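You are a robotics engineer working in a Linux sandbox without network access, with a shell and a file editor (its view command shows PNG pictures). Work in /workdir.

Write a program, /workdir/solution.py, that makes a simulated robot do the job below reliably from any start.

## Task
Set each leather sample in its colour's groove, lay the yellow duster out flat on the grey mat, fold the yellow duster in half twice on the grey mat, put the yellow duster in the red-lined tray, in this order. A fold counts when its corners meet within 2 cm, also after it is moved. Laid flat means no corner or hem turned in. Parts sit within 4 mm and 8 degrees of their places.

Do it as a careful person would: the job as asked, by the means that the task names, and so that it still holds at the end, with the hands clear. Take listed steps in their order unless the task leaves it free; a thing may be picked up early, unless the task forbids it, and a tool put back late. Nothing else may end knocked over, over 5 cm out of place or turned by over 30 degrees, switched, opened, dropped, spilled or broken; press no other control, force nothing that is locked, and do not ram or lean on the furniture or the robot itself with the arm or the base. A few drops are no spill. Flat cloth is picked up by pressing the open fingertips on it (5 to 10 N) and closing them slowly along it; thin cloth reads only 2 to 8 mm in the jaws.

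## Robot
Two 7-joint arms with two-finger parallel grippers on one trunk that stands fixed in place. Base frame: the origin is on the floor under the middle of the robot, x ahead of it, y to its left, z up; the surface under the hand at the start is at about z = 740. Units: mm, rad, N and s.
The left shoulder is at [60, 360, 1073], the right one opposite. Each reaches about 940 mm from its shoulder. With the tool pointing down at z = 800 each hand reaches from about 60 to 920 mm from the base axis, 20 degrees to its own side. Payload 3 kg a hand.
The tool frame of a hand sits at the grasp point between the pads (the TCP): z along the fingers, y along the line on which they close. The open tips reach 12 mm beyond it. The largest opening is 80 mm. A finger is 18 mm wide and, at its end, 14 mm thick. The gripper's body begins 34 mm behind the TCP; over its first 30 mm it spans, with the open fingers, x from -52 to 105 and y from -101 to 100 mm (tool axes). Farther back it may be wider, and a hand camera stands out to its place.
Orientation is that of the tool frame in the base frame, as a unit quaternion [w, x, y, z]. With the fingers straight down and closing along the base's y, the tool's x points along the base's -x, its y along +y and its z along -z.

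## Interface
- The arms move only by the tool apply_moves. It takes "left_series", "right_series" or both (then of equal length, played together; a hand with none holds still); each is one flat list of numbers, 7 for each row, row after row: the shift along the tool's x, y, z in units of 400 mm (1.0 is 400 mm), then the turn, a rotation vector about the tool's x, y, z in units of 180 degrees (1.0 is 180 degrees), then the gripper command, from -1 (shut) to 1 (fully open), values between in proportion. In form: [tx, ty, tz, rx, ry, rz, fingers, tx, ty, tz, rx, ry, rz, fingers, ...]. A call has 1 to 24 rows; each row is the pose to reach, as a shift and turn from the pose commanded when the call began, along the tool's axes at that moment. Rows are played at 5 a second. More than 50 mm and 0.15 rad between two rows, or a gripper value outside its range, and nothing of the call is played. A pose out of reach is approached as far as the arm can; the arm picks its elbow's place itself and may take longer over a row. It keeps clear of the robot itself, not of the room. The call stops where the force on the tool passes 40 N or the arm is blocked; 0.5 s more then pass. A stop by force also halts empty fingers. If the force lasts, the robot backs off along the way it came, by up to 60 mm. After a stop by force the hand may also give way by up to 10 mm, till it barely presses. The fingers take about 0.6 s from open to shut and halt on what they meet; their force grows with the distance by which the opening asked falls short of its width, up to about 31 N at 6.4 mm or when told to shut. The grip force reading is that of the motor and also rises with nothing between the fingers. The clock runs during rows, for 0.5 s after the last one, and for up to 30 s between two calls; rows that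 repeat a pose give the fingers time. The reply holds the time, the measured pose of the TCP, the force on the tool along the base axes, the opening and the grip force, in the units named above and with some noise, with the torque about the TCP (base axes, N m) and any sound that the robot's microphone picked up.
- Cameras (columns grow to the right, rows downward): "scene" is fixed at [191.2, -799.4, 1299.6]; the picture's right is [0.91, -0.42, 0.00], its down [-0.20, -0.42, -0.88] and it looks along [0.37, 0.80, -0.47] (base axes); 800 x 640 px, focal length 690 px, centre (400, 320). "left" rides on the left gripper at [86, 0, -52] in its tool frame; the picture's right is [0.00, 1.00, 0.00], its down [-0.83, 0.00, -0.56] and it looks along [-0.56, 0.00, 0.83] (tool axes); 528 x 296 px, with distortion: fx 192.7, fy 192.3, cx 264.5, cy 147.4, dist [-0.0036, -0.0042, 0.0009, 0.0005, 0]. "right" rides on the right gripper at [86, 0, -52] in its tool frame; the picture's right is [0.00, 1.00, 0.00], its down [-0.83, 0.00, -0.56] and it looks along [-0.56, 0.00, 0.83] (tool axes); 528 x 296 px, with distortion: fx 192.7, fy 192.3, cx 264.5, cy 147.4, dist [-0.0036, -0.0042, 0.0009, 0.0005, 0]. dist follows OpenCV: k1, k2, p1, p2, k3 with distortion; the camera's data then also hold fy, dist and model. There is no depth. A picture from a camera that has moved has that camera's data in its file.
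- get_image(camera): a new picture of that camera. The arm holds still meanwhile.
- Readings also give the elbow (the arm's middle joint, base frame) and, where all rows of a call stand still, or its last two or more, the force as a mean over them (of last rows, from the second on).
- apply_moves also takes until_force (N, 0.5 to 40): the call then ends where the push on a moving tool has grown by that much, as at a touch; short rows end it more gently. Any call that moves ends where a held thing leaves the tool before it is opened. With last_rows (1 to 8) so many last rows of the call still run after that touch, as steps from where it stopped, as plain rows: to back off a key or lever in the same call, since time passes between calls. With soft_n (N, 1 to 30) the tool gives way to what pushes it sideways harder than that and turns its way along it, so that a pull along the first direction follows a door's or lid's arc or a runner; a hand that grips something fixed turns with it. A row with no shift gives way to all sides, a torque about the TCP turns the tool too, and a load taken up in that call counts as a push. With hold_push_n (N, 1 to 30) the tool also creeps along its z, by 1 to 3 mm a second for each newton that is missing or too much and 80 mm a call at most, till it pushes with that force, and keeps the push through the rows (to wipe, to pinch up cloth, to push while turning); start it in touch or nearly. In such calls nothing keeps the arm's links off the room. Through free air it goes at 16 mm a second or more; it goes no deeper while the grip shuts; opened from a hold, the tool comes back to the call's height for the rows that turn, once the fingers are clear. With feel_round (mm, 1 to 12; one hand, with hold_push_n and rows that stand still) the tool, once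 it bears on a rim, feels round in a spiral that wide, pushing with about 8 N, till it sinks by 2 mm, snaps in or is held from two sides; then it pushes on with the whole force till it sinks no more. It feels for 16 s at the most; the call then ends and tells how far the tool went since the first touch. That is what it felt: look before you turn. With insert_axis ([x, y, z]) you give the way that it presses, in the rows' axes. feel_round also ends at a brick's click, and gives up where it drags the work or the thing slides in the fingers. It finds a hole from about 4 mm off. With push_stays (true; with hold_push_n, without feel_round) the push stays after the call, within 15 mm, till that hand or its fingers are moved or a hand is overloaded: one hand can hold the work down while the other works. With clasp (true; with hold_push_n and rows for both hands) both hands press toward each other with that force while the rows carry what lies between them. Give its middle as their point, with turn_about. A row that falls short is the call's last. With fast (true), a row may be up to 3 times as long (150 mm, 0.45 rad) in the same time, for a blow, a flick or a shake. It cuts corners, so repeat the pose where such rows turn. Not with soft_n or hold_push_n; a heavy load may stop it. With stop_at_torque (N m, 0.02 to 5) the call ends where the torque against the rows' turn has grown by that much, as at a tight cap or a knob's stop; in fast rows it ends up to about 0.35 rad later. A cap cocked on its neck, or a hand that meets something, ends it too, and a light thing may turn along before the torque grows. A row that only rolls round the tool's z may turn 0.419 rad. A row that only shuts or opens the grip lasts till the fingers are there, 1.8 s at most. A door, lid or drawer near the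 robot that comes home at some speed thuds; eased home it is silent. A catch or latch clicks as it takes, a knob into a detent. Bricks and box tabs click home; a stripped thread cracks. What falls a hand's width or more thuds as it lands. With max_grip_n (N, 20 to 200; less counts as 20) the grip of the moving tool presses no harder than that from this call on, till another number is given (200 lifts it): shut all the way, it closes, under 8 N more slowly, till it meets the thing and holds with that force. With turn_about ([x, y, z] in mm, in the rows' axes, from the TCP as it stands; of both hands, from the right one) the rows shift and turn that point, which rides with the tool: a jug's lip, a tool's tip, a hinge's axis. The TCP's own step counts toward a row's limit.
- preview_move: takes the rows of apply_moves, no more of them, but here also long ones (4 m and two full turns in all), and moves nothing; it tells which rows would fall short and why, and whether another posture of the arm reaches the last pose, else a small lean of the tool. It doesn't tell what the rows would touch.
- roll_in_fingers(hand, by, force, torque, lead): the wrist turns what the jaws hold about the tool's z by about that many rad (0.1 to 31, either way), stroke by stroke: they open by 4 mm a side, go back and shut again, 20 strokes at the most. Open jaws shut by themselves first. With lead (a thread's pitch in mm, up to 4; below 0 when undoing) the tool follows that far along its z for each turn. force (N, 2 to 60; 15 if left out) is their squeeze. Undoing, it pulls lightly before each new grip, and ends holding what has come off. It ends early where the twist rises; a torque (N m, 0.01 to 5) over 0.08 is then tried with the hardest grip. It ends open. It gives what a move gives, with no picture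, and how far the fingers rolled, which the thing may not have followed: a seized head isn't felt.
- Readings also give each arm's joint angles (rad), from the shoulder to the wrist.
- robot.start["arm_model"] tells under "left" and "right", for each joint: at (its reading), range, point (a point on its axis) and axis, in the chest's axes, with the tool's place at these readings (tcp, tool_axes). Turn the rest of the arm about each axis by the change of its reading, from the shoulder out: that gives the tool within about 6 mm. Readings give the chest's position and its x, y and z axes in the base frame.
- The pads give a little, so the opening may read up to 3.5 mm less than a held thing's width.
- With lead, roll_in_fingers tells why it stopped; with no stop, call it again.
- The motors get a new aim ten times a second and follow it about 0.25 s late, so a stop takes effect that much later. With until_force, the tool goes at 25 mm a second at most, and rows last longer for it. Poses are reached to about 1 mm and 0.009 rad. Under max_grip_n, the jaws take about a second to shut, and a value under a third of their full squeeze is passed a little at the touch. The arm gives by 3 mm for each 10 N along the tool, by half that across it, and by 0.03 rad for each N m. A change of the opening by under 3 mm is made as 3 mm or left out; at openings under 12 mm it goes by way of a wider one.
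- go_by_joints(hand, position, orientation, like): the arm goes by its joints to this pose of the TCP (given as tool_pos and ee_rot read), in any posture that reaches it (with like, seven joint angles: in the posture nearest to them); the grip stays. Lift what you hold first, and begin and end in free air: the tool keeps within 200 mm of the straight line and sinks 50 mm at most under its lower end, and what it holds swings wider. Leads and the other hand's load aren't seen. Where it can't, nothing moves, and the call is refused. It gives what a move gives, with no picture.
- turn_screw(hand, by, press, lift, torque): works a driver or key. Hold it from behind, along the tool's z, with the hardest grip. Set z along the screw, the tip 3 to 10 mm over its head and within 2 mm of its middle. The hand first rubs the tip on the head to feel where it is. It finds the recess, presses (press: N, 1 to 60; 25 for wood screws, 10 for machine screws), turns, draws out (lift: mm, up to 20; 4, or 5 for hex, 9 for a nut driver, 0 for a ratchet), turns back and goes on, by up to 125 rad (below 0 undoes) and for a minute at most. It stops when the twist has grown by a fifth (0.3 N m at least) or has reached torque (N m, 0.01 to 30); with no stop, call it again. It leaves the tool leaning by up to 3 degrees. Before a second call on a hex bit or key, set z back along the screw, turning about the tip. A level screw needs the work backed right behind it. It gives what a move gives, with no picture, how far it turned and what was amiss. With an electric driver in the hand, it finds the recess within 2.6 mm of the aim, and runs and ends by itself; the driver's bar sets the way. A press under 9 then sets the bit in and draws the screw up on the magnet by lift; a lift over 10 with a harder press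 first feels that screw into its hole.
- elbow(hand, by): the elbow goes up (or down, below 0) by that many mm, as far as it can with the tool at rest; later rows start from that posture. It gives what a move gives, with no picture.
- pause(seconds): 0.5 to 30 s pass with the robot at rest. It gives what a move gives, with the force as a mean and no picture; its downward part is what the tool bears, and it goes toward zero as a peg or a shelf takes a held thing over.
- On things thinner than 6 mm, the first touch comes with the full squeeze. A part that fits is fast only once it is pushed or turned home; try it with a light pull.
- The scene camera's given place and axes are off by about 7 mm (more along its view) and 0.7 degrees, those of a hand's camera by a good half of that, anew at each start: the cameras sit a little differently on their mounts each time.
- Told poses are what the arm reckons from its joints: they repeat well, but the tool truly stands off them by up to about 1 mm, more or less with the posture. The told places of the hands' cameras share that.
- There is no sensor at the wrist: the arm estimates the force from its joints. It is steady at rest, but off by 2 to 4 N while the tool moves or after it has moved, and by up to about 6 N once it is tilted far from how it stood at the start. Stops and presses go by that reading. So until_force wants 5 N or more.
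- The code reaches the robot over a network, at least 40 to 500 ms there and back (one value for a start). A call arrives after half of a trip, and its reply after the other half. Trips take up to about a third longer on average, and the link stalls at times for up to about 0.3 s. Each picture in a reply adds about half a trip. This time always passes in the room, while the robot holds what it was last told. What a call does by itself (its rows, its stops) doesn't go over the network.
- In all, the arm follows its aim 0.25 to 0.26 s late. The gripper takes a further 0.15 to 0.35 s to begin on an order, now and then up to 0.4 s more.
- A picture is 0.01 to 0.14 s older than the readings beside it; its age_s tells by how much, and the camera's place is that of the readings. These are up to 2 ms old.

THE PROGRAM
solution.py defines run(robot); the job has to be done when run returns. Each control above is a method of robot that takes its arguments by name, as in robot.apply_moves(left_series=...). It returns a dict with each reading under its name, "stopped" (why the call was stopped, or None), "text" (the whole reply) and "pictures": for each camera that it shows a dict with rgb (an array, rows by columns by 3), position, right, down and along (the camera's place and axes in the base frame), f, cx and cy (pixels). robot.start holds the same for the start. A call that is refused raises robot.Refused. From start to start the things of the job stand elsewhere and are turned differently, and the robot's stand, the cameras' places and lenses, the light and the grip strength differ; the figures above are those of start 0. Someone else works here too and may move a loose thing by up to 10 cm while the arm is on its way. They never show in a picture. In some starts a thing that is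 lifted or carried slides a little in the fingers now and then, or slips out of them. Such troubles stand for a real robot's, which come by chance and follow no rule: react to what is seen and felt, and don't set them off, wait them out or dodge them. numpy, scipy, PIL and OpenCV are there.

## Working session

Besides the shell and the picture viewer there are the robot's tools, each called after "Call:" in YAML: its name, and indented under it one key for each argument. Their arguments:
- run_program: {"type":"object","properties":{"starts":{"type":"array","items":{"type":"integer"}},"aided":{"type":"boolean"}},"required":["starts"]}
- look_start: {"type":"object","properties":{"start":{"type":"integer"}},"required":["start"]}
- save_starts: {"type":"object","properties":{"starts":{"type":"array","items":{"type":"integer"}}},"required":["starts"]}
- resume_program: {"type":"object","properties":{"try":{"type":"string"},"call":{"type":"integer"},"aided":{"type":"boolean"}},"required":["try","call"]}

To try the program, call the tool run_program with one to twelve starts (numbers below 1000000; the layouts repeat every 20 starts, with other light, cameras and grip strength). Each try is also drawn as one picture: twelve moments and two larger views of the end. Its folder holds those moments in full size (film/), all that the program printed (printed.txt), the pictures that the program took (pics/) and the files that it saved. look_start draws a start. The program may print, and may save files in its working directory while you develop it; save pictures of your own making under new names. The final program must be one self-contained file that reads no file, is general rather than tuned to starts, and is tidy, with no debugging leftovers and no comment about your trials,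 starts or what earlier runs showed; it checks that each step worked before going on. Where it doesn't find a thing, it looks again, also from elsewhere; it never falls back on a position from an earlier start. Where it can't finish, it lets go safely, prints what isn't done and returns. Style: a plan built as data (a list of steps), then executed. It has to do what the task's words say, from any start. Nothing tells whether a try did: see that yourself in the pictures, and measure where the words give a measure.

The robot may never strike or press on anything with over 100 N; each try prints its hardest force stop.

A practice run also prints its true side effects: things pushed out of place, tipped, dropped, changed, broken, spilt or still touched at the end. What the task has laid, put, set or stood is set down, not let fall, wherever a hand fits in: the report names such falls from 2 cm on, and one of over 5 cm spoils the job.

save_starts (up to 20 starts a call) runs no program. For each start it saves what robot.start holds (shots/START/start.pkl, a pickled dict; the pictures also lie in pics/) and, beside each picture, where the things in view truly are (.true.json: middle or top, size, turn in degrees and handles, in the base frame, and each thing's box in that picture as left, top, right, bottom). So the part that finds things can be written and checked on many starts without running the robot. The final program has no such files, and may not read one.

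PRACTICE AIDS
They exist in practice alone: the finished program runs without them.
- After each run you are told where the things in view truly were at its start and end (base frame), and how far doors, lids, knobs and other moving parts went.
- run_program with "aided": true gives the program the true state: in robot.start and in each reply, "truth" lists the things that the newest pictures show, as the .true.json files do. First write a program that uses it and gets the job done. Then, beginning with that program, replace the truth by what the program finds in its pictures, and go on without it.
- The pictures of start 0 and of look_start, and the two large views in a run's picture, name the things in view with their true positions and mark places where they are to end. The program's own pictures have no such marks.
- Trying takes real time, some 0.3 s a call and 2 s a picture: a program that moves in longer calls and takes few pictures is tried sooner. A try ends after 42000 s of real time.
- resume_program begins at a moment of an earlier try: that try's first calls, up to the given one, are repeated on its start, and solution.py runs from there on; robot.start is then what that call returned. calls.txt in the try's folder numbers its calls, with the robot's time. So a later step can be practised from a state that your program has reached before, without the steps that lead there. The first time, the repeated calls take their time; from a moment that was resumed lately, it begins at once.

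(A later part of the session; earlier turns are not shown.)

```bash
cd /workdir/src; cat core.py plan.py
```

```text
"""Sets the leather samples in their grooves, then spreads, folds and puts away the duster.

Lengths are in mm and angles in degrees, in the robot's base frame, unless a comment says otherwise.
"""
import math
from collections import namedtuple
from contextlib import suppress
from functools import partial

import cv2
import numpy as np
from scipy import ndimage, optimize
from scipy.spatial.transform import Rotation

SIDES = ("left", "right")
USUAL_TABLE = 740.0
TIP = 12.3                                  # the fingertips reach this far beyond the TCP
CAMERA_AT = np.array([86.5, 0.0, -52.0])    # a hand camera's place in the tool frame
FINGERS_DOWN = np.diag([-1.0, 1.0, -1.0])
SHOULDERS = {"left": (60.0, 360.0, 1073.0), "right": (60.0, -360.0, 1073.0)}
WRIST_BEHIND, WRIST_ASIDE = 207.0, 88.0     # the wrist's place from the TCP, along and across the fingers
WRIST_RANGE = (226.0, 710.0)                # from the shoulder
LOWEST_YAW = {"left": -225.0, "right": -135.0}


class Hitch(Exception):
    """A move or a check has failed; the step may be attempted again."""


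class Slip(Hitch):
    """The fingers have lost what they held."""


class Short(Hitch):
    """An arm has fallen short of a pose."""


# ---------------------------------------------------------------- geometry

def vec(*parts):
    return np.array(parts, float)


def unit(v):
    return np.asarray(v, float) / np.linalg.norm(v)


def length(v):
    return float(np.linalg.norm(v))


def at(point, z):
    return vec(point[0], point[1], z)


def heading(angle):
    return vec(math.cos(math.radians(angle)), math.sin(math.radians(angle)))


def bearing(v):
    return math.degrees(math.atan2(v[1], v[0]))


def leftward(v):
    return vec(-v[1], v[0])


def wrap(angle, period=360.0):
    return (angle + period / 2) % period - period / 2


def placed(points, pose):
    """Points of a thing's own frame in the outer frame, given its pose (x, y, yaw)."""
    points = np.array(points, float)
    ahead = heading(pose[2])
    points[..., :2] = points[..., :1] * ahead + points[..., 1:2] * leftward(ahead) + pose[:2]
    return points


def local(points, pose):
    """Points of the outer frame in the frame of a thing with the pose (x, y, yaw)."""
    ahead = heading(pose[2])
    return (np.asarray(points, float)[..., :2] - pose[:2]) @ np.array([ahead, leftward(ahead)]).T


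def attitude(turn):
    """The tool's axes for (yaw, pitch, roll); at zero the fingers point down and the camera is on the robot's side."""
    return Rotation.from_euler("ZYX", turn, degrees=True).as_matrix() @ FINGERS_DOWN


def turn_of(axes, yaw):
    """The (yaw, pitch, roll) of the tool's axes, with the yaw nearest to the given one."""
    turn = Rotation.from_matrix(axes @ FINGERS_DOWN).as_euler("ZYX", degrees=True)
    turn[0] = yaw + wrap(turn[0] - yaw)
    return turn


def leaning(turn, direction, angle):
    """The turn of a hand that leans by the angle, with its wrist toward the level direction."""
    lean = Rotation.from_rotvec(angle * at(leftward(direction), 0), degrees=True).as_matrix()
    return turn_of(lean @ attitude(turn), turn[0])


def yaw_facing(side, direction):
    """The yaw, within the arm's range, at which the hand's camera looks along the direction."""
    return (bearing(direction) - LOWEST_YAW[side]) % 360 + LOWEST_YAW[side]


To = namedtuple("To", "pos turn grip", defaults=(None, None, None))


def tips_to(point, turn, grip=None):
    """The hand's pose that has the fingertips at the point."""
    return To(point - TIP * attitude(turn)[:, 2], turn, grip)


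def vantage(target, distance, yaw, pitch=23.0, grip=None):
    """The hand's pose that has the target in the middle of the free part of its camera's picture."""
    axes = attitude((yaw, pitch, 0.0))
    sight = axes @ vec(-math.sin(math.radians(23)), 0.0, math.cos(math.radians(23)))
    return To(target - distance * sight - axes @ CAMERA_AT, (yaw, pitch, 0.0), grip)


def overreach(side, pos, turn):
    """How far, and which way, the wrist would lie outside the shell that the arm reaches with ease."""
    along = attitude(turn)[:, 2]
    arm = pos - WRIST_BEHIND * along - SHOULDERS[side]
    arm -= WRIST_ASIDE * unit(arm - (arm @ along) * along)
    excess = arm - np.clip(length(arm), *WRIST_RANGE) * unit(arm)
    return excess if length(arm) > WRIST_RANGE[0] else at(excess, 0)


def within_reach(side, pose):
    return length(overreach(side, pose.pos, pose.turn)) < 0.5


# ---------------------------------------------------------------- cameras

class View:
    """A picture with its camera's geometry; mount corrects the camera's told pose, and gain its colour cast."""

    FINGER_ROW = 200

    def __init__(self, picture, mount, gain):
        self.picture, self.gain = picture, gain
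        self.rgb = np.asarray(picture["rgb"])
        u, _, vt = np.linalg.svd(np.array([picture["right"], picture["down"], picture["along"]], float))
        told = u @ vt
        self.axes = Rotation.from_rotvec(mount[3:], degrees=True).as_matrix() @ told
        self.eye = np.array(picture["position"], float) + mount[:3] @ told
        self.focal = vec(picture["f"], picture.get("fy", picture["f"]))
        self.middle = vec(picture["cx"], picture["cy"])
        self.dist = np.array(picture.get("dist", np.zeros(5)), float)

    def project(self, points):
        seen = (np.asarray(points, float) - self.eye) @ self.axes.T
        depth = np.maximum(seen[..., 2], 1e-3)
        x, y = seen[..., 0] / depth, seen[..., 1] / depth
        k1, k2, p1, p2, k3 = self.dist
        r2 = np.minimum(x * x + y * y, 3.0)
        gain = 1 + r2 * (k1 + r2 * (k2 + r2 * k3))
        bent = np.stack([x * gain + 2 * p1 * x * y + p2 * (r2 + 2 * x * x),
                         y * gain + 2 * p2 * x * y + p1 * (r2 + 2 * y * y)], -1)
        return bent * self.focal + self.middle

    def on_level(self, pixels, z):
        """Where the rays through the pixels meet the level z."""
        matrix = np.array([[self.focal[0], 0, self.middle[0]], [0, self.focal[1], self.middle[1]], [0, 0, 1]])
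        flat = cv2.undistortPoints(np.asarray(pixels, float).reshape(-1, 1, 2), matrix, self.dist).reshape(-1, 2)
        rays = np.c_[flat, np.ones(len(flat))] @ self.axes
        return self.eye + rays * (z - self.eye[2]) / rays[:, 2:]

    def shows(self, pixels):
        """Which pixels lie in the picture and clear of the hand's own fingers."""
        rows, columns = self.rgb.shape[:2]
        u, v = pixels[..., 0], pixels[..., 1]
        return (u > 2) & (u < columns - 3) & (v > 2) & (v < self.FINGER_ROW)

    def colours(self, pixels):
        """The picture's colours at an array (rows, columns, 2) of pixels."""
        grid = pixels.astype(np.float32)
        return cv2.remap(self.rgb * np.float32(self.gain), grid[..., 0], grid[..., 1], cv2.INTER_LINEAR,
                         borderMode=cv2.BORDER_REPLICATE)

    def white(self):
        """The lightness of the table, on the scale of tones()."""
        return float(np.log(np.percentile(self.rgb[:self.FINGER_ROW:2, ::2].mean(-1), 90) + 8))


# ---------------------------------------------------------------- arms

class Arms:
    """Plays waypoints on one or both arms and keeps their latest readings."""

    def __init__(self, robot):
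        self.robot = robot
        self.reading = robot.start
        self.grip = {side: self.width(side) if self.width(side) > 12 else 0.0 for side in SIDES}
        self.mount = {side: np.zeros(6) for side in SIDES}
        self.gain = {side: np.ones(3) for side in SIDES}
        self.stuck = set()      # the arms that have fallen short of a pose
        self.yaw = {side: 0.0 for side in SIDES}
        for side in SIDES:
            self.yaw[side] = yaw_facing(side, heading(self.turn(side)[0]))

    def pos(self, side):
        return np.array(self.reading[side + "_tool_pos"], float)

    def axes(self, side):
        w, x, y, z = self.reading[side + "_ee_rot"]
        return Rotation.from_quat([x, y, z, w]).as_matrix()

    def tips(self, side):
        return self.pos(side) + TIP * self.axes(side)[:, 2]

    def turn(self, side):
        return turn_of(self.axes(side), self.yaw[side])

    def width(self, side):
        return self.reading[side + "_gripper_width"]

    def look(self, side):
        return View(self.robot.get_image(camera=side)["pictures"][side], self.mount[side], self.gain[side])

    def wait(self, seconds=0.5):
        self.reading = self.robot.pause(seconds=seconds)

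    def untwist(self, side, pose):
        """If the arm has wandered into an awkward posture, takes it by its joints to the pose, with the elbow up."""
        joints = self.reading[side + "_joint angles"]
        if abs(joints[2]) < 0.7 and abs(joints[4]) < 1.4 and side not in self.stuck:
            return
        pos = pose.pos - overreach(side, pose.pos, pose.turn)
        offset, mirror = (pos - SHOULDERS[side])[:2], -1 if side == "left" else 1
        upright = [mirror * math.radians(bearing(offset)), (length(offset) - 520) / 400, 0, joints[3], 0, 1.0,
                   mirror * math.radians(bearing(offset) - pose.turn[0])]
        x, y, z, w = Rotation.from_matrix(attitude(pose.turn)).as_quat().tolist()
        self.stuck.discard(side)
        try:
            self.reading = self.robot.go_by_joints(hand=side, position=pos.tolist(), orientation=[w, x, y, z], like=upright)
            self.yaw[side] = pose.turn[0]
        except self.robot.Refused:
            print('refused', end=' ')  #DBG
            self.reading = self.robot.elbow(hand=side, by=200)
        print('untwist', joints, self.reading[side + "_joint angles"], self.reading['stopped'], end=' ')  #DBG

    @staticmethod
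    def _leg(now, aims, step):
        """The rows from one waypoint to the next: kept within reach, and shorter where a hand is low over the table."""
        paths, effort = {side: np.linspace(now[side], aims[side], 31) for side in aims}, np.full(30, 1e-6)
        for side, path in paths.items():
            path[1:, :3] -= [overreach(side, state[:3], state[3:6]) for state in path[1:]]
            change = np.diff(path, axis=0)
            steps = np.where(path[1:, 2] < USUAL_TABLE + 40, min(step, 15), step)
            effort = np.max([effort, np.linalg.norm(change[:, :3], axis=1) / steps,
                             np.linalg.norm(change[:, 3:6], axis=1) / 7.5], axis=0)
        spent = np.r_[0, np.cumsum(effort)]
        marks = np.linspace(0, spent[-1], math.ceil(spent[-1]) + 1)[1:]
        return {side: np.stack([np.interp(marks, spent, column) for column in path.T], -1) for side, path in paths.items()}

    def _states(self, ways, step):
        """Cuts the waypoints into rows of (x, y, z, yaw, pitch, roll, grip), equally many for each hand."""
        now = {side: np.r_[self.pos(side), self.turn(side), self.grip[side]] for side in ways}
        states = {side: [] for side in ways}
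        for i in range(max(map(len, ways.values()))):
            aims = {side: now[side].copy() for side in ways}
            for side, way in ways.items():
                for part, value in zip((slice(0, 3), slice(3, 6), slice(6, 7)), way[min(i, len(way) - 1)]):
                    if value is not None:
                        aims[side][part] = value
            if any(length(aims[side] - now[side]) > 1e-6 for side in ways):
                for side, rows in self._leg(now, aims, step).items():
                    states[side] += list(rows)
                    now[side] = rows[-1]
        return states

    def _series(self, side, states):
        origin, axes = self.pos(side), self.axes(side)
        series = []
        for state in states:
            series += list((state[:3] - origin) @ axes / 400)
            series += list(Rotation.from_matrix(axes.T @ attitude(state[3:6])).as_rotvec() / math.pi)
            series.append(np.clip(state[6] / 40 - 1, -1, 1))
        return [float(number) for number in series]

    def move(self, ways, step=40.0, **options):
        """Plays {side: [To, ...]}. Tells whether a touch that was asked for ended it; any other stop is a Hitch."""
        states = self._states(ways, step)
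        count = max(map(len, states.values()))
        for rows in np.array_split(range(count), math.ceil(count / 22)) if count else ():
            part = {side: [states[side][row] for row in rows] for side in ways}
            series = {side + "_series": self._series(side, part[side]) for side in ways}
            try:
                self.reading = self.robot.apply_moves(**series, **options)
            except self.robot.Refused as refusal:
                raise Hitch(f"a move was refused: {refusal}") from refusal
            stopped = self.reading["stopped"]
            for side in ways:
                self.yaw[side] = part[side][-1][3]
                self.grip[side] = self.width(side) if stopped and self.width(side) > 12 else part[side][-1][6]
            if stopped and "as much as was asked" in stopped:
                return True
            if stopped:
                raise (Slip if "left the tool" in stopped else Hitch)(stopped)
            short = {side for side in ways if length(self.pos(side) - part[side][-1][:3]) > 15}
            self.stuck |= short
            if short:
                print('SHORT', [(s, part[s][-1].round(), self.pos(s).round(), self.reading[s + "_joint angles"]) for s in short], ' '.join(l for l in self.reading['text'].split(chr(10)) if not l.startswith(('left_', 'right_', 'time', 'chest', 'truth')))[:200])  #DBG
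                raise Short("an arm can't follow the way")
        return False

    def go(self, side, *way, **options):
        return self.move({side: way}, **options)

    def touch(self, side, spot, turn, lowest, highest):
        """Lowers the TCP over the spot till the hand feels a touch below highest, or reaches lowest."""
        if length(self.pos(side)[:2] - spot[:2]) > 10:
            raise Hitch("the hand does not reach the spot")
        for _ in range(4):
            self.go(side, To(at(spot, lowest), turn), step=2.0, until_force=5)
            if self.pos(side)[2] < highest:
                break
        return self.pos(side)


# ---------------------------------------------------------------- the plan

# A step's act is repeated, at most so many attempts, till its done holds; let_go frees the hands after a hitch.
# A step that builds on the one before it goes back to that one if its result has been lost.
Step = namedtuple("Step", "goal done act let_go attempts builds_on", defaults=(False,))


def build_plan(site, sorter, folder):
    samples = len(GROOVE_APEXES)
    return [
        Step("find the grey mat", site.has_bearings, site.get_bearings, site.stand_back, 4),
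        *(Step(f"set leather sample {count} of {samples} in its groove",
               partial(sorter.seated, count), sorter.set_next, sorter.let_go, 8) for count in range(1, samples + 1)),
        Step("make room on the mat", sorter.has_made_room, sorter.make_room, sorter.let_go, 3),
        Step("lay the duster out flat on the mat", folder.is_flat, folder.spread, folder.let_go, 30),
        Step("fold the duster in half", partial(folder.is_folded, 1), folder.fold_first, folder.let_go, 8, True),
        Step("fold the duster in half again", partial(folder.is_folded, 2), folder.fold_second, folder.let_go, 7, True),
        Step("put the duster in the red-lined tray", folder.is_put_away, folder.put_away, folder.let_go, 6, True),
        Step("see that the samples still sit in their grooves", sorter.still_seated, sorter.set_next, sorter.let_go, 4),
    ]


def persist(action):
    """Carries out a move to safety, and takes it up again if it is stopped."""
    for _ in range(3):
        try:
            return action()
        except Hitch as hitch:
            print(f"While letting go: {hitch}")


def execute(plan):
    """Works through the plan, and returns the steps that are not done."""
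    left, index = [step.attempts for step in plan], 0
    while index < len(plan):
        step = plan[index]
        try:
            if step.done():
                index += 1
                continue
            if left[index] and step.builds_on and not plan[index - 1].done():
                index -= 1
                continue
            if left[index]:
                print('\n>>', step.act.__name__, end=': ')  #DBG
                step.act()
        except Hitch as hitch:
            print(f"Could not {step.goal} yet: {hitch}")
            persist(step.let_go)
        if not left[index]:
            break
        left[index] -= 1
    return plan[index:]


def run(robot):
    site = Site(robot)
    undone = execute(build_plan(site, Sorter(site), Folder(site)))
    persist(site.stand_back)
    for step in undone:
        print(f"Not done: {step.goal}")
    if not undone:
        print("The job is done.")
```

```bash
cd /workdir/src; sed -n 1,330p cloth.py
```

```text
# ---------------------------------------------------------------- the duster: grips and strokes

HANDS = (("left", 1), ("right", -1))


class ClothHands:
    """The ways in which the hands look at, take, lay down and smooth the duster."""

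    DEPTH = 36.0            # how far from its edge a scoop holds the cloth
    SEARCH_SPOTS = ((150, 280), (0, 0), (-60, 280), (100, -200), (220, 420))

    def __init__(self, site):
        self.site, self.arms = site, site.arms
        self.spot = None        # where the duster is thought to be
        self.outline = None     # as last seen; None once the duster has been handled
        self.hitches = 0        # since the duster was last laid out

    def holds(self, side):
        return self.arms.grip[side] < 8 and self.arms.width(side) > 0.7

    def look_down(self, spot, distance, side="left"):
        """A view of the spot from as nearly straight above as the arm reaches."""
        site = self.site
        poses = [vantage(at(spot, site.table), distance, site.mat[2], pitch, 44) for pitch in range(23, -18, -5)]
        site.travel(side, next((pose for pose in poses if within_reach(side, pose)), poses[-1]), 90)
        return self.arms.look(side)

    def survey(self, distance=430):
        """The duster's whole outline, seen from above with the hands out of the way."""
        site = self.site
        site.stand_back(["right"])
        for spot in [self.spot] * (self.spot is not None) + [site.point(*spot) for spot in self.SEARCH_SPOTS]:
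            for _ in range(3):
                outline = trace_duster(self.look_down(spot, distance), site.table + 4)
                if outline is None:
                    break
                centred = length(outline.middle - spot[:2]) < distance / 5
                spot = outline.middle
                if outline.whole and centred:
                    self.spot = spot
                    dbg_cloth(self, outline)  #DBG
                    return outline
                distance += 0 if outline.whole or not centred else 70
        raise Hitch("the yellow duster is not found")

    def glance(self, side, spot):
        """The outline as far as this hand sees it while the other one holds on to the duster."""
        outline = trace_duster(self.look_down(spot, 400, side), self.site.table + 4)
        if outline is None or not any(map(self.holds, SIDES)):
            raise Hitch("the duster is not where it was laid")
        dbg_cloth(self, outline)  #DBG
        return outline

    @staticmethod
    def footprint(spot, turn, opening):
        """Two rows of points along the way that the fingertips sweep, from the back of one to the back of the other."""
        across = np.r_[-opening / 2 - 14, np.linspace(-opening / 2, opening / 2, 7), opening / 2 + 14]
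        return placed([[(x, y) for y in across] for x in (-9, 9)], np.r_[spot[:2], turn[0]])

    def room(self, points):
        """How far the points stay from the tray's walls and the board."""
        site = self.site
        walls = np.abs(square_distance(local(points, site.tray), TRAY_HALF_SIZE - TRAY_WALL / 2)) - TRAY_WALL / 2
        return min(walls.min(), square_distance(local(points, site.board), BOARD_HALF_SIZE).min())

    def fingers_fit(self, spot, turn, opening):
        """Whether fingertips set down round the spot can shut without meeting the tray, the board or the mat's edge."""
        tips = self.footprint(spot, turn, opening)
        beyond_mat = on_mat(tips, self.site.mat).min(0)
        return self.room(tips) > 4 and (opening < 15 or beyond_mat[1:-1].max() < -2 or beyond_mat.min() > 2)

    def first_fit(self, spots, turn, opening):
        return next((spot for spot in spots if self.fingers_fit(spot, turn, opening)), spots[0])

    def can_pinch(self, side, spot, turn, opening=44):
        return within_reach(side, tips_to(at(spot, self.site.table), turn)) and self.fingers_fit(spot, turn, opening)

    def press(self, side, spot, turn, opening, hover=50):
        """Sets the fingertips on the cloth at the spot. Returns the TCP's place at the touch."""
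        site, arms = self.site, self.arms
        if not self.fingers_fit(spot, turn, opening):
            raise Hitch("the tray or the board is in the fingers' way")
        spot = spot[:2] - TIP * attitude(turn)[:2, 2]
        level = site.contact[side] + 9 * math.sin(math.radians(abs(turn[1])))
        if square_distance(local(spot, site.tray), TRAY_HALF_SIZE) < 0:
            level += TRAY_FLOOR
        site.travel(side, To(at(spot, level + 12), turn, opening), hover + TIP)
        return arms.touch(side, spot, turn, level - 4, level + 8)

    def pinch(self, side, spot, turn, opening, drift, hover, lean=0.0):
        """Presses the fingertips on the cloth and shuts them slowly along it; drift steers where they meet.

        Once the cloth has buckled, the hand leans farther by that much, on to the fingertip that travels.
        """
        arms, start = self.arms, self.press(side, spot, turn, opening, hover) - (0, 0, 1)
        sweep = [(width, 0) for width in np.linspace(opening, 12, 1 + round((opening - 12) / 4))]
        clamp = [(0, rise) for rise in (1, 1.5, 2, 2, 2.5, 2.5, 3, 3)]

        def pose(width, rise, rub):
            shut = opening - max(width, 3)
            return To(start + at(drift * shut / 2, rise) + rub * attitude(turn)[:, 0],
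                      leaning(turn, -drift, lean * np.clip((32 - width) / 16, 0, 1)), width)

        for stroke, rub in ((sweep, 0.6), (clamp, 0.3), ([(0, 6), (0, 8)], 0)):
            with suppress(Slip):
                arms.go(side, *(pose(*row, rub * (-1) ** i) for i, row in enumerate(stroke)))
        print('w%.1f' % arms.width(side), end=' ')  #DBG
        return self.holds(side)

    def scoop(self, side, edge, turn, outward, lean, depth=DEPTH):
        """Takes all layers at a point of their edge: one fingertip pins them, and the other one pushes them up."""
        turn, opening = leaning(turn, outward, lean), depth + 8
        spot = self.first_fit([edge + (shift - depth / 2) * outward for shift in (4, 2, 0, -2)], turn, opening)
        return self.pinch(side, spot, turn, opening, -outward, 30, 3.0)

    def scoop_firmly(self, side, edge, turn, outward):
        """Scoops up an edge, anew if it is missed or jams crosswise in the jaws. Returns how deep it is held."""
        for depth, widest in ((self.DEPTH, 7), (self.DEPTH + 7, 7), (self.DEPTH + 3, 14)):
            if self.scoop(side, edge, turn, outward, 2.2, depth) and 1.2 < self.arms.width(side) < widest:
                return depth
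            self.arms.go(side, To(grip=20), To(self.arms.pos(side) + at(10 * outward, 0), grip=40))
            self.press(side, edge - (depth + 12) * outward, leaning(turn, -outward, 1), 14, 38)
            self.stretch([side], outward)
            tell(self, 'again', side)  #DBG
        raise Hitch("the fingers did not catch the layers")

    def stretch(self, sides, onward):
        """Opens the pressed fingertips so that one pins the layers while the other one smooths them onward."""
        arms = self.arms
        starts = {side: arms.pos(side) for side in sides}
        for stroke in ([(width, 0) for width in range(18, 79, 4)], [(78, 35)]):
            arms.move({side: [To(starts[side] + at((width / 2 - 7) * onward, rise), grip=width) for width, rise in stroke]
                       for side in sides}, 10)

    def drop_edge(self, sides, onward):
        """Lets go of a scooped edge, which points onward."""
        self.arms.move({side: [To(self.arms.pos(side) + at(shift * onward, rise), grip=width)
                               for shift, rise, width in ((6, -1, 14), (16, -1, 34), (15, 0, 34), (13, 32, 34))]
                        for side in sides}, 10)

    def catch(self, side, spot, turn, inward, opening=44, drift=0.0, hover=50):
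        """Pinches the cloth at the spot or, failing that, farther inward."""
        depth = 0
        while depth < 48:
            if not self.fingers_fit(spot + depth * inward, turn, opening):
                depth += 2
            elif self.pinch(side, spot + depth * inward, turn, opening, drift * (depth < 10) * inward, hover):
                return
            else:
                depth += 16
        raise Hitch("the fingers did not catch the cloth")

    @staticmethod
    def across(along, natural):
        """The turn at which the fingers shut across a direction; of the two ways round, the one nearer to natural."""
        return natural + wrap(bearing(along) - natural, 180), 0, 0

    def corner_grasp(self, corner, edge, natural):
        """The spot and the turn for taking a corner by one of its edges, with one fingertip beside the cloth."""
        along, turn = corner.hems[edge], self.across(corner.hems[edge], natural)
        spots = [corner.tip + inset * along + 12 * corner.inward(edge) for inset in (16, 21, 26, 31)]
        return self.first_fit(spots, turn, 44), turn

    def take_corner(self, side, corner, edge, natural):
        self.catch(side, *self.corner_grasp(corner, edge, natural), corner.inward(edge), drift=0.75)

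    def pair(self, frame, x, z, span, grip=None, pitch=0.0):
        """Both hands facing each other, span apart across the frame's x axis."""
        return {side: To(at(placed(vec(x, sign * span / 2), frame), self.site.table + z), (frame[2] - sign * 90, pitch, 0), grip)
                for side, sign in HANDS}

    def both(self, *pairs, **options):
        return self.arms.move({side: [pair[side] for pair in pairs] for side in SIDES}, **options)

    def between_hands(self):
        """The frame of pair() that the hands stand in, and their span."""
        left, right = (self.arms.pos(side)[:2] for side in SIDES)
        return np.r_[(left + right) / 2, wrap(bearing(left - right) - 90)], length(left - right)

    def raise_and_carry(self, frame, x, z, span, pitch=0.0, rise_first=1.0):
        """Lifts what both hands hold and takes it to x of the frame; a share rise_first of the lift comes first."""
        low = self.arms.pos("left")[2] - self.site.table
        start = np.r_[self.between_hands()[0], low + rise_first * (z - low)]
        goal = np.r_[placed(vec(x, 0), frame), frame[2], z]
        count = max(4, math.ceil(abs(goal[2] - start[2]) / 6))
        self.both(*(self.pair(between[:3], 0, between[3], span, None, pitch)
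                    for between in np.linspace(start, goal, count + 1)), step=24)

    def wipe_off(self, frame, x, span, distance, z):
        """Opens the fingers and strokes on by the distance at the height z, which lays down the part that they held."""
        self.arms.move({side: [To(grip=20)] for side in SIDES})
        self.both(*(self.pair(frame, x + shift, height, span, grip) for shift, height, grip in (
            (4, z + 2, 40), (0.65 * distance, z, 60), (distance, z, 60), (distance, 60, 60))), step=10)

    def let_go(self):
        """Lowers whatever the hands hold to just over the table, opens them and raises them."""
        site, arms = self.site, self.arms
        self.outline = None
        self.hitches += 1
        holding = [side for side in SIDES if self.holds(side)]
        if holding:
            shift = site.point(0, 0) - np.mean([arms.pos(side) for side in holding], axis=0)
            shift *= min(arms.pos(side)[2] for side in holding) > site.table + 100
            arms.move({side: [To(at(arms.pos(side) + shift, arms.pos(side)[2])),
                              To(at(arms.pos(side) + shift, site.table + 45))] for side in holding}, step=25)
        arms.move({side: [To(arms.pos(side) + (0, 0, 4), grip=30), To(grip=60), To(arms.pos(side) + (0, 0, 5)),
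                          To(site.raised(side))] for side in SIDES}, step=25)


# ---------------------------------------------------------------- the duster: spreading, folding, putting away

class Folder(ClothHands):
    """Lays the duster out flat, folds it twice and puts it in the tray."""

    FAR_LIMIT = 165.0   # how far beyond the mat's middle a low hand may go
    NEAR_LIMIT = 315.0  # how near to the robot's middle low hands can face each other
    EASY_REACH = 570.0  # how far from the robot's middle one hand works best behind the other
    PITCH = -16.0       # keeps the wrists apart when the hands work close together
    ASIDE = -20.0       # the pitch at which one hand holds on while the other one comes near
    PLAY = 14.5         # how far apart corners may seem from above; they may also curl up by a centimetre
    PAGE_TURN = ((0.02, 23), (0.07, 44), (0.15, 62), (0.27, 76), (0.4, 80), (0.52, 74), (0.9, 14), (1, 0))

    def __init__(self, site):
        super().__init__(site)
        self.openings = 0       # how often the duster has been opened up from a heap or a fold
        self.layings = 0        # how often it has been laid down afresh since then
        self.folds = 0
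        self.meeting = (-1, -1)  # the place, as in Outline.box_corners, where the folded duster's own corners meet
        self.beneath = None     # where the corners lie that the second fold has covered
        self.stacks = {}        # the corners of the present outline that have been looked at closely

    def seen(self):
        if self.outline is None:
            self.outline, self.stacks = self.survey(260 if self.folds else 430), {}
        return self.outline

    def handle(self):
        """The present outline, which is forgotten since the duster is about to be moved."""
        outline, self.outline = self.seen(), None
        return outline

    def find_tray(self):
        site = self.site
        site.stand_back(["right"])
        for spot in [site.tray] * (site.tray is not None) + [site.point(*spot) for spot in self.SEARCH_SPOTS[2::-1]]:
            for distance in (340, 260, 260):
                pose = spot_tray(self.look_down(spot, distance), site.table)
                if pose is None:
                    break
                if distance < 300 and length(pose[:2] - spot[:2]) < 25:
                    site.tray = pose
                    return
                spot = pose
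        raise Hitch("the red-lined tray is not found")

    def lane(self):
        """The frame along whose x axis the duster is laid: on the mat, and between the board and the tray."""
        site = self.site
        right = site.extent(site.board, BOARD_HALF_SIZE)[1] + 164
        left = min(site.extent(site.tray, TRAY_HALF_SIZE)[0] - 178, 28)
        y = np.clip(-0.1 * site.mat[1] - 5, right, left) if right < left else (right + left) / 2
        return np.r_[site.point(0, np.clip(y, -45, 34))[:2], site.mat[2]]

    # ---- from a heap to an open sheet

    def trail(self, heap):
        """Lets the duster hang from one of its tips and lays it down in a line. Returns the way to its tail, and its length."""
        site, arms = self.site, self.arms
        # A folded duster opens best from where its corners meet. After a hitch, another side is tried.
        bias = 0.2 * heading(bearing(self.meeting) + 100 * self.hitches)
        offsets, depth = heap.points - heap.middle, (30, 52, 70)[min(self.openings, 1 + self.hitches % 2)]
        for tip in heap.points[np.argsort(-np.linalg.norm(offsets, axis=1) - offsets @ bias)]:
            inward = unit(heap.middle - tip)
            spot, turn = tip + depth * inward, self.across(leftward(inward), -20)
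            if self.can_pinch("left", spot, turn):
                break
        else:
            raise Hitch("the duster is out of reach")
        print('tip', dbg_corner(tip), end=' ')  #DBG
        self.catch("left", spot, turn, inward, hover=90)
        here, start, end = arms.pos("left"), site.point(-70, -90, 390), site.point(140, 300, 30)
        start -= overreach("left", start, (0, 0, 0))
        yaw = bearing(start - end)
        arms.go("left", To(at(here + 0.2 * (start - here), site.table + 200)),
                To(at(here + 0.5 * (start - here), start[2]), (yaw, 0, 0)), To(start), step=30)
        arms.go("right", To(at(start - (0, 230, 0), site.table + 175), (90, -28, 0), 44))
        drop = hanging_length(arms.look("right"), arms.tips("left"))
        print('hang', drop, end=' ')  #DBG
        arms.go("left", To(at((start + end) / 2, site.table + 230)),
                To(at(end + 0.08 * (start - end), end[2] + 15), (yaw, self.ASIDE, 0)), To(end), step=30)
        self.spot = site.point(60, 130)
        return unit((start - end)[:2]), drop

    def open_up(self):
        """Finds two corners of one hem by letting the duster hang, since its lowest point is always a corner."""
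        site, arms, lane = self.site, self.arms, self.lane()
        tailward, drop = self.trail(self.handle())
        self.openings, self.layings = self.openings + 1, 0
        rope = self.glance("right", site.point(0, 20))
        first = rope.corner(rope.farthest(tailward), 45)
        print('A', round(first.angle), np.round(first.runs), round(first.blunt), round(length(first.tip - arms.pos("left")[:2])), dbg_corner(first.tip), end=' ')  #DBG
        if length(first.tip - arms.pos("left")[:2]) < 215:
            raise Hitch("no corner has come free")
        self.take_corner("right", first, int(np.argmax(first.runs)), site.mat[2] + 70)
        self.hang_and_lay(lane, max(drop - 35, self.between_hands()[1]), 130, -13)
        here = arms.pos("left")
        arms.go("left", To(grip=20), To(grip=50), To(here + (0, 0, 1), grip=60), To(here + (0, 0, 70)),
                To(here + (-40, 110, 170)), step=25)

        sail = self.glance("left", placed(vec(0, 60), lane))
        held = arms.pos("right")[:2]
        second = sail.corner(sail.farthest(-heading(lane[2])), 50)
        print('D', round(second.angle), np.round(second.runs), round(second.blunt), round(length(second.tip - held)), dbg_corner(second.tip), end=' ')  #DBG
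        if length(second.tip - held) < 200:
            raise Hitch("no second corner has come free")
        # Two corners may lie on each other here; with both fingertips on the cloth only the upper one is caught.
        edge = second.edge_toward(held)
        deeper = 18 * (second.angle > 115 or second.blunt > 12)
        spot = second.tip + (26 + deeper) * second.hems[edge] + (38 + deeper) * second.inward(edge)
        arms.go("left", To(at(spot + 70 * unit(spot - held), site.table + 200), (bearing(held - spot), -6.5, 0)))
        arms.go("right", To(turn=(bearing(spot - held), self.ASIDE, 0)))
        self.catch("left", spot, (bearing(held - spot), -6.5, 0), second.inward(edge), 40)
        self.lay_out()

    def hang_and_lay(self, frame, widest, end, pitch):
        """Hangs the duster from both hands, pulls it taut and draws it down on to the mat, to x = end of the frame."""
        start = end - 320
        self.raise_and_carry(frame, start, 295, self.between_hands()[1], pitch, 0.4)
```

```bash
cd /workdir/src; sed -n 330,600p cloth.py
```

```text
        self.raise_and_carry(frame, start, 295, self.between_hands()[1], pitch, 0.4)
        print('span %.0f' % self.between_hands()[1], end='>')  #DBG
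        taut = self.both(self.pair(frame, start, 295, widest, pitch=pitch), step=3, until_force=5.5)
        span = self.between_hands()[1] - 4 * taut
        print('%.0f' % span, end=' ')  #DBG
        self.both(self.pair(frame, start, 294, span, pitch=pitch), self.pair(frame, end - 40, 38, span, pitch=pitch),
                  self.pair(frame, end, 23, span, pitch=pitch), step=22)
        self.spot = placed(vec(end - 130, 0), frame)
        return span

    def lay_out(self):
        """Lays down the duster, held by the corners of a hem."""
        lane, end = self.lane(), self.FAR_LIMIT - 40
        self.wipe_off(lane, end, self.hang_and_lay(lane, 264, end, -6), 40, 21)
        self.hitches = 0

    # ---- from an open sheet to a flat one

    def is_flat(self):
        return self.lies_flat() and abs(self.seen().skew()) < 8

    def lies_flat(self):
        outline = self.seen()
        corners = outline.box_corners().values()
        return (outline.cover > 0.938 and outline.box()[1].min() > DUSTER_SIDE - 8 and outline.dent() < 11
                and all(corner.flaw < 8 for corner in corners) and on_mat(outline.points, self.site.mat).max() < 15)

    def smooth(self, hem, shifts):
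        """Strokes the corners of a hem down with the shut fingertips, and draws them on by {side: shift}."""
        site, arms = self.site, self.arms
        turns = {side: hem.turn(sign) for side, sign in HANDS}
        spots = {side: self.first_fit([hem.ends[side].tip - inset * sign * hem.along - 11 * hem.outward
                                       for inset in range(9, 40, 3)], turns[side], 0) for side, sign in HANDS}
        if not all(self.can_pinch(side, spots[side], turns[side], 0) for side in SIDES):
            return
        arms.move({side: [To(at(spots[side] - 20 * sign * hem.along - 36 * hem.outward, site.contact[side] + rise), turns[side], 0)
                          for rise in (60, 12)] for side, sign in HANDS})
        arms.move({side: [To(at(spots[side] - 16 * sign * hem.along - 30 * hem.outward, site.contact[side] + 5)),
                          To(at(spots[side], site.contact[side] + 4.5))] for side, sign in HANDS}, step=6)
        starts = {side: arms.touch(side, spots[side], turns[side], site.contact[side] - 4, site.contact[side] + 8)
                  for side in SIDES}
        ends = {side: starts[side] + at(shifts[side] + 2 * sign * hem.along, -0.5) for side, sign in HANDS}
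        arms.move({side: [To(starts[side] - (0, 0, 0.5)), To(ends[side]), To(ends[side] + (0, 0, 6)), To(ends[side] + (0, 0, 60))]
                   for side in SIDES}, step=10)

    def draw_straight(self):
        """Draws the sheet toward the robot by its near corners, which turns out its far hem and lines it up with the lane."""
        hem, lane = self.handle().hems()["near"], self.lane()
        room = [min(172 + local(end.tip, self.site.mat)[0], length(end.tip - SHOULDERS[side][:2]) - 285)
                for side, end in hem.ends.items()]
        pull, middle = np.clip(min(room), 2, 45), local(hem.middle, lane)
        faults = {side: vec(local(end.tip, lane)[0] - middle[0], middle[1]) for side, end in hem.ends.items()}
        self.smooth(hem, {side: placed(vec(-pull, 0) - np.clip(faults[side], -pull / 3, pull / 3), vec(0, 0, lane[2]))
                          for side in SIDES})

    def square_up(self):
        """Smooths the far corners, and slides them along their hem till the sheet is square."""
        for _ in range(2):
            outline = self.handle()
            hem = outline.hems()["far"]
            shift = 4 * hem.outward - np.clip(outline.skew(), -20, 20) * hem.along
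            self.smooth(hem, dict.fromkeys(SIDES, shift))
            if abs(self.seen().skew()) < 4.5 or not self.lies_flat():
                return

    def grasps(self, hem):
        """For each hand, the corner of the hem, the edge to take it by and the yaw to come near."""
        return {side: (hem.ends[side], hem.ends[side].edge_toward(hem.ends[side].tip - sign * hem.along), hem.turn(sign)[0])
                for side, sign in HANDS}

    def lay_again(self, hem):
        """Takes the sheet up by the corners of a hem and lays it down afresh."""
        site = self.site
        self.handle()
        self.layings += 1
        self.arms.move({side: [To(site.clear_of_leaflet(at(hem.ends[side].tip, site.table + 90)), hem.turn(sign), 44)]
                        for side, sign in HANDS})
        for side, grasp in self.grasps(hem).items():
            self.take_corner(side, *grasp)
        self.lay_out()

    def unfold(self, hem):
        """Takes a duster that is folded once by its upper layer alone, and lays it out."""
        self.handle()
        self.layings = 0
        spots = {side: hem.ends[side].tip - 22 * sign * hem.along - 46 * hem.outward for side, sign in HANDS}
        self.arms.move({side: [To(at(spots[side], self.site.table + 90), hem.turn(sign), 44)] for side, sign in HANDS})
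        for side, sign in HANDS:
            self.catch(side, spots[side], hem.turn(sign), -hem.outward)
        self.lay_out()

    def spread(self):
        """Brings the duster one stage nearer to lying flat."""
        folds, self.folds, self.beneath = self.folds, 0, None
        if self.site.tray is None:
            self.find_tray()
        outline = self.seen()
        hems = outline.hems()
        # The far hem is the one that was held last: if that did not make the sheet flat, the near one is better.
        flaws = {place: hems[place].flaw + extra for place, extra in (("near", 0), ("far", 20))
                 if all(self.can_pinch(side, *self.corner_grasp(*grasp)) for side, grasp in self.grasps(hems[place]).items())}
        place = min(flaws, key=flaws.get, default=None)
        print('flaws', {k: round(v) for k, v in flaws.items()}, end=' ')  #DBG
        if folds == 1 and outline.cover > 0.42 and hems["near"].flaw < 40:
            self.unfold(hems["near"])
        elif outline.cover < 0.58 or place is None or flaws[place] > 70 or self.hitches > 1 or self.layings > 3:
            self.open_up()
        else:
            self.lay_again(hems[place])
        outline = self.seen()
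        near = outline.hems()["near"]
        if outline.cover > 0.88 and near.flaw < 30 and abs(local(outline.middle, self.lane())[1]) < 15:
            self.draw_straight()
            self.square_up()

    # ---- folding

    def stack(self, place):
        """The layers at a corner of the folded duster, from a close look."""
        outline = self.seen()
        if place not in self.stacks:
            tip, yaw = outline.box_corners()[place].tip, outline.box()[0][2]
            ways = -np.array(place)[:, None] * [heading(yaw), heading(yaw + 90)]
            close = trace_duster(self.look_down(tip + 10 * ways.sum(0), 150), self.site.table + 7)
            if close is None:
                raise Hitch("the duster is not where it was seen")
            self.stacks[place] = close.stack(tip, ways)
            print('s%d,%d' % tuple(self.stacks[place].setbacks), end=' ')  #DBG
        return self.stacks[place]

    def lies_folded(self, folds):
        """Whether the duster has been folded that often, and no layer or corner stands out from the others."""
        if self.folds != folds:
            return False
        outline = self.seen()
        excess = outline.box()[1] - DUSTER_SIDE * vec(0.5, 1 / folds)
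        if excess.min() < -6 or outline.cover * 2 ** folds < 0.9 or outline.dent() > 14 or outline.inner_edges() > 150:
            return False
        for place in [self.meeting] + [(-1, 1)] * (folds == 1):
            stack = self.stack(place)
            overhang = 0 if self.beneath is None else self.beneath - stack.tip + 2
            print('o', np.round(overhang), end=' ')  #DBG
            if length(np.maximum(np.maximum(1.3 * excess, overhang), stack.setbacks)) > self.PLAY:
                return False
        return True

    def is_folded(self, folds):
        return self.lies_folded(folds) and on_mat(self.seen().points, self.site.mat).max() < 25

    def is_put_away(self):
        return self.lies_folded(2) and square_distance(local(self.seen().points, self.site.tray), TRAY_HALF_SIZE).max() < 5

    def fold_first(self):
        """Lifts the sheet by the middles of its side hems, and draws it down doubled till the hems trail behind."""
        site, outline, lane = self.site, self.handle(), self.lane()
        corners = outline.box_corners()
        middles = {side: outline.nearest((corners[1, sign].tip + corners[-1, sign].tip) / 2) for side, sign in HANDS}
        along = unit(middles["left"] - middles["right"])
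        turns = {side: (bearing(along) - 90 - sign * 90, 0, 0) for side, sign in HANDS}
        self.arms.move({side: [To(at(middles[side], site.table + 90), turns[side], 46)] for side in SIDES})
        # The far half will be the lower layer, which has the longer way round the crease.
        for side, sign in HANDS:
            self.catch(side, middles[side] - 18 * sign * along + 5 * leftward(along), turns[side], -sign * along, 46)
        span, end = self.between_hands()[1] - 1, np.clip(self.EASY_REACH - lane[0], -40, 60)
        start = max(end - 260, self.NEAR_LIMIT - lane[0])
        self.raise_and_carry(lane, start, 165, span)
        self.both(*(self.pair(lane, x, z, span) for x, z in ((start, 164), (start + 10, 142), (start + 140, 40), (end, 23))),
                  step=15)
        self.wipe_off(lane, end, span, 38, 28)
        tell(self, 'laid')  #DBG
        # A stroke just over the top layer drives any ruck out at the hems.
        self.both(*(self.pair(lane, x, z, span - 4, 0) for x, z in ((end - 10, 50), (end - 30, 21), (end - 150, 20), (end - 150, 60))),
                  step=12)
        self.spot, self.folds, self.meeting = placed(vec(end - 55, 0), lane), 1, (-1, -1)

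    def fold_second(self):
        """Turns the strip's left half over like a page: one hand has both hems' corners, the other one the crease."""
        site, arms, beneath, outline = self.site, self.arms, self.stack(self.meeting).tip, self.handle()
        corners, yaw = outline.box_corners(), outline.box()[0][2]
        ahead, onward = heading(yaw), heading(yaw - 90)
        places = {side: -sign if self.lane()[1] < 0 else sign for side, sign in HANDS}
        near, far = sorted(SIDES, key=places.get)
        edges = {side: corners[x, 1].tip - 19 * x * ahead for side, x in places.items()}
        turns = {side: (yaw - sign * 90 * (places[side] + 1), self.ASIDE, 0) for side, sign in HANDS}
        site.stand_back([far])
        depths = {near: self.scoop_firmly(near, edges[near], (yaw, 0, 0), -onward)}
        arms.go(near, tips_to(arms.tips(near), turns[near]))
        beside = site.clear_of_leaflet(at(edges[far] + 70 * ahead - 80 * places["left"] * onward, site.table + 130))
        arms.go(far, To(beside, turns[far], 44), To(at(edges[far] + 30 * ahead + 14 * onward, site.table + 90)))
        # The first scoop has drawn the other corner toward it.
        drawn = trace_duster(arms.look(far), site.table + 4) or outline
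        edges[far] = drawn.nearest(drawn.farthest(ahead - onward) - 19 * ahead - 4 * onward)
        print('drawn', (edges[far] - corners[1, 1].tip).round(), end=' ')  #DBG
        arms.go(far, To(at(edges[far] + 4 * ahead + 14 * onward, site.table + 45)))
        depths[far] = self.scoop_firmly(far, edges[far], turns[far], -onward)
        starts = {side: arms.tips(side) for side in SIDES}
        ends = {side: at(corners[x, -1].tip - 19 * x * ahead - (depths[side] - 3) * onward, site.table + 13)
                for side, x in places.items()}
        tell(self, 'scooped', near)  #DBG
        # The way down is flat, so that the crease comes to its place only at the very end.
        arms.move({side: [tips_to(starts[side] + share * (ends[side] - starts[side]) + (0, 0, rise), turns[side])
                          for share, rise in self.PAGE_TURN] for side in SIDES}, step=14)
        tell(self, 'turned', near)  #DBG
        self.drop_edge(SIDES, onward)
        turns = {side: leaning((turns[side][0], self.PITCH, 0), -onward, 1) for side in SIDES}
        arms.move({side: [tips_to(ends[side] + at(-28 * onward, 32), turns[side], 14)] for side in SIDES})
        for side in SIDES:
            self.press(side, ends[side][:2] - 28 * onward, turns[side], 14, 14)
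        self.stretch(SIDES, onward)
        arms.move({side: [To(arms.pos(side) + at(30 * x * ahead - 80 * onward, 110))] for side, x in places.items()})
        self.spot, self.folds, self.beneath = outline.middle + 75 * onward, 2, beneath
        self.unflap()
        self.pat()

    def unflap(self):
        """Strokes a turned-back flap of the folded duster's top layer to where the corners meet."""
        if self.seen().inner_edges() < 350:
            return
        outline = self.handle()
        tip = outline.box_corners()[self.meeting].tip
        inward = unit(outline.middle - tip)
        turn = self.across(leftward(inward), 0)
        for depth in (175, 130, 85):
            if self.room(self.footprint(tip + (depth - 32) * inward, turn, 78)) > 4:
                self.press("left", tip + depth * inward, leaning(turn, inward, 1), 14, 38)
                self.stretch(["left"], -inward)

    def pat(self):
        """Presses the folded duster's corners together."""
        outline = self.handle()
        tip = outline.box_corners()[self.meeting].tip
        inward = unit(outline.middle - tip)
        turn = self.across(leftward(inward), 0)
        if self.fingers_fit(tip + 22 * inward, turn, 0):
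            self.press("left", tip + 22 * inward, turn, 0, 38)
            self.arms.wait(3)

    def put_away(self):
        """Draws the folded duster over the tray's rim by the corner where its creases meet, which ties all layers."""
        site, arms = self.site, self.arms
        self.outline = None
        self.find_tray()
        outline = self.handle()
        outward = -unit(placed(self.meeting, vec(0, 0, outline.box()[0][2])))
        if not self.scoop("left", outline.farthest(outward), (bearing(outward) - 90, 0, 0), outward, 3.0, 42):
            raise Hitch("the fingers did not catch the folded duster")
        tell(self, 'got')  #DBG
        # The duster trails like a cart, so the hand swings wide to bring it in along the tray's diagonal.
        way = ((195, -200, 35, 0, 0), (190, -115, 60, 25, 0), (125, -35, 80, 45, 0), (40, 15, 70, 50, 5), (-55, 57, 28, 45, 10))
        self.spot, self.meeting, self.beneath = site.tray[:2], (1, -1), None
        arms.go("left", *(To(at(placed(vec(x, y), site.tray), site.table + z), (site.tray[2] + yaw, pitch, 0))
                          for x, y, z, yaw, pitch in way), step=12)
        tell(self, 'down')  #DBG
        arms.go("left", *(To(arms.pos("left") + at(shift * heading(site.tray[2] + 135), rise), grip=18)
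                          for shift, rise in ((4, -1), (10, -1), (10, 40))), step=10)
```

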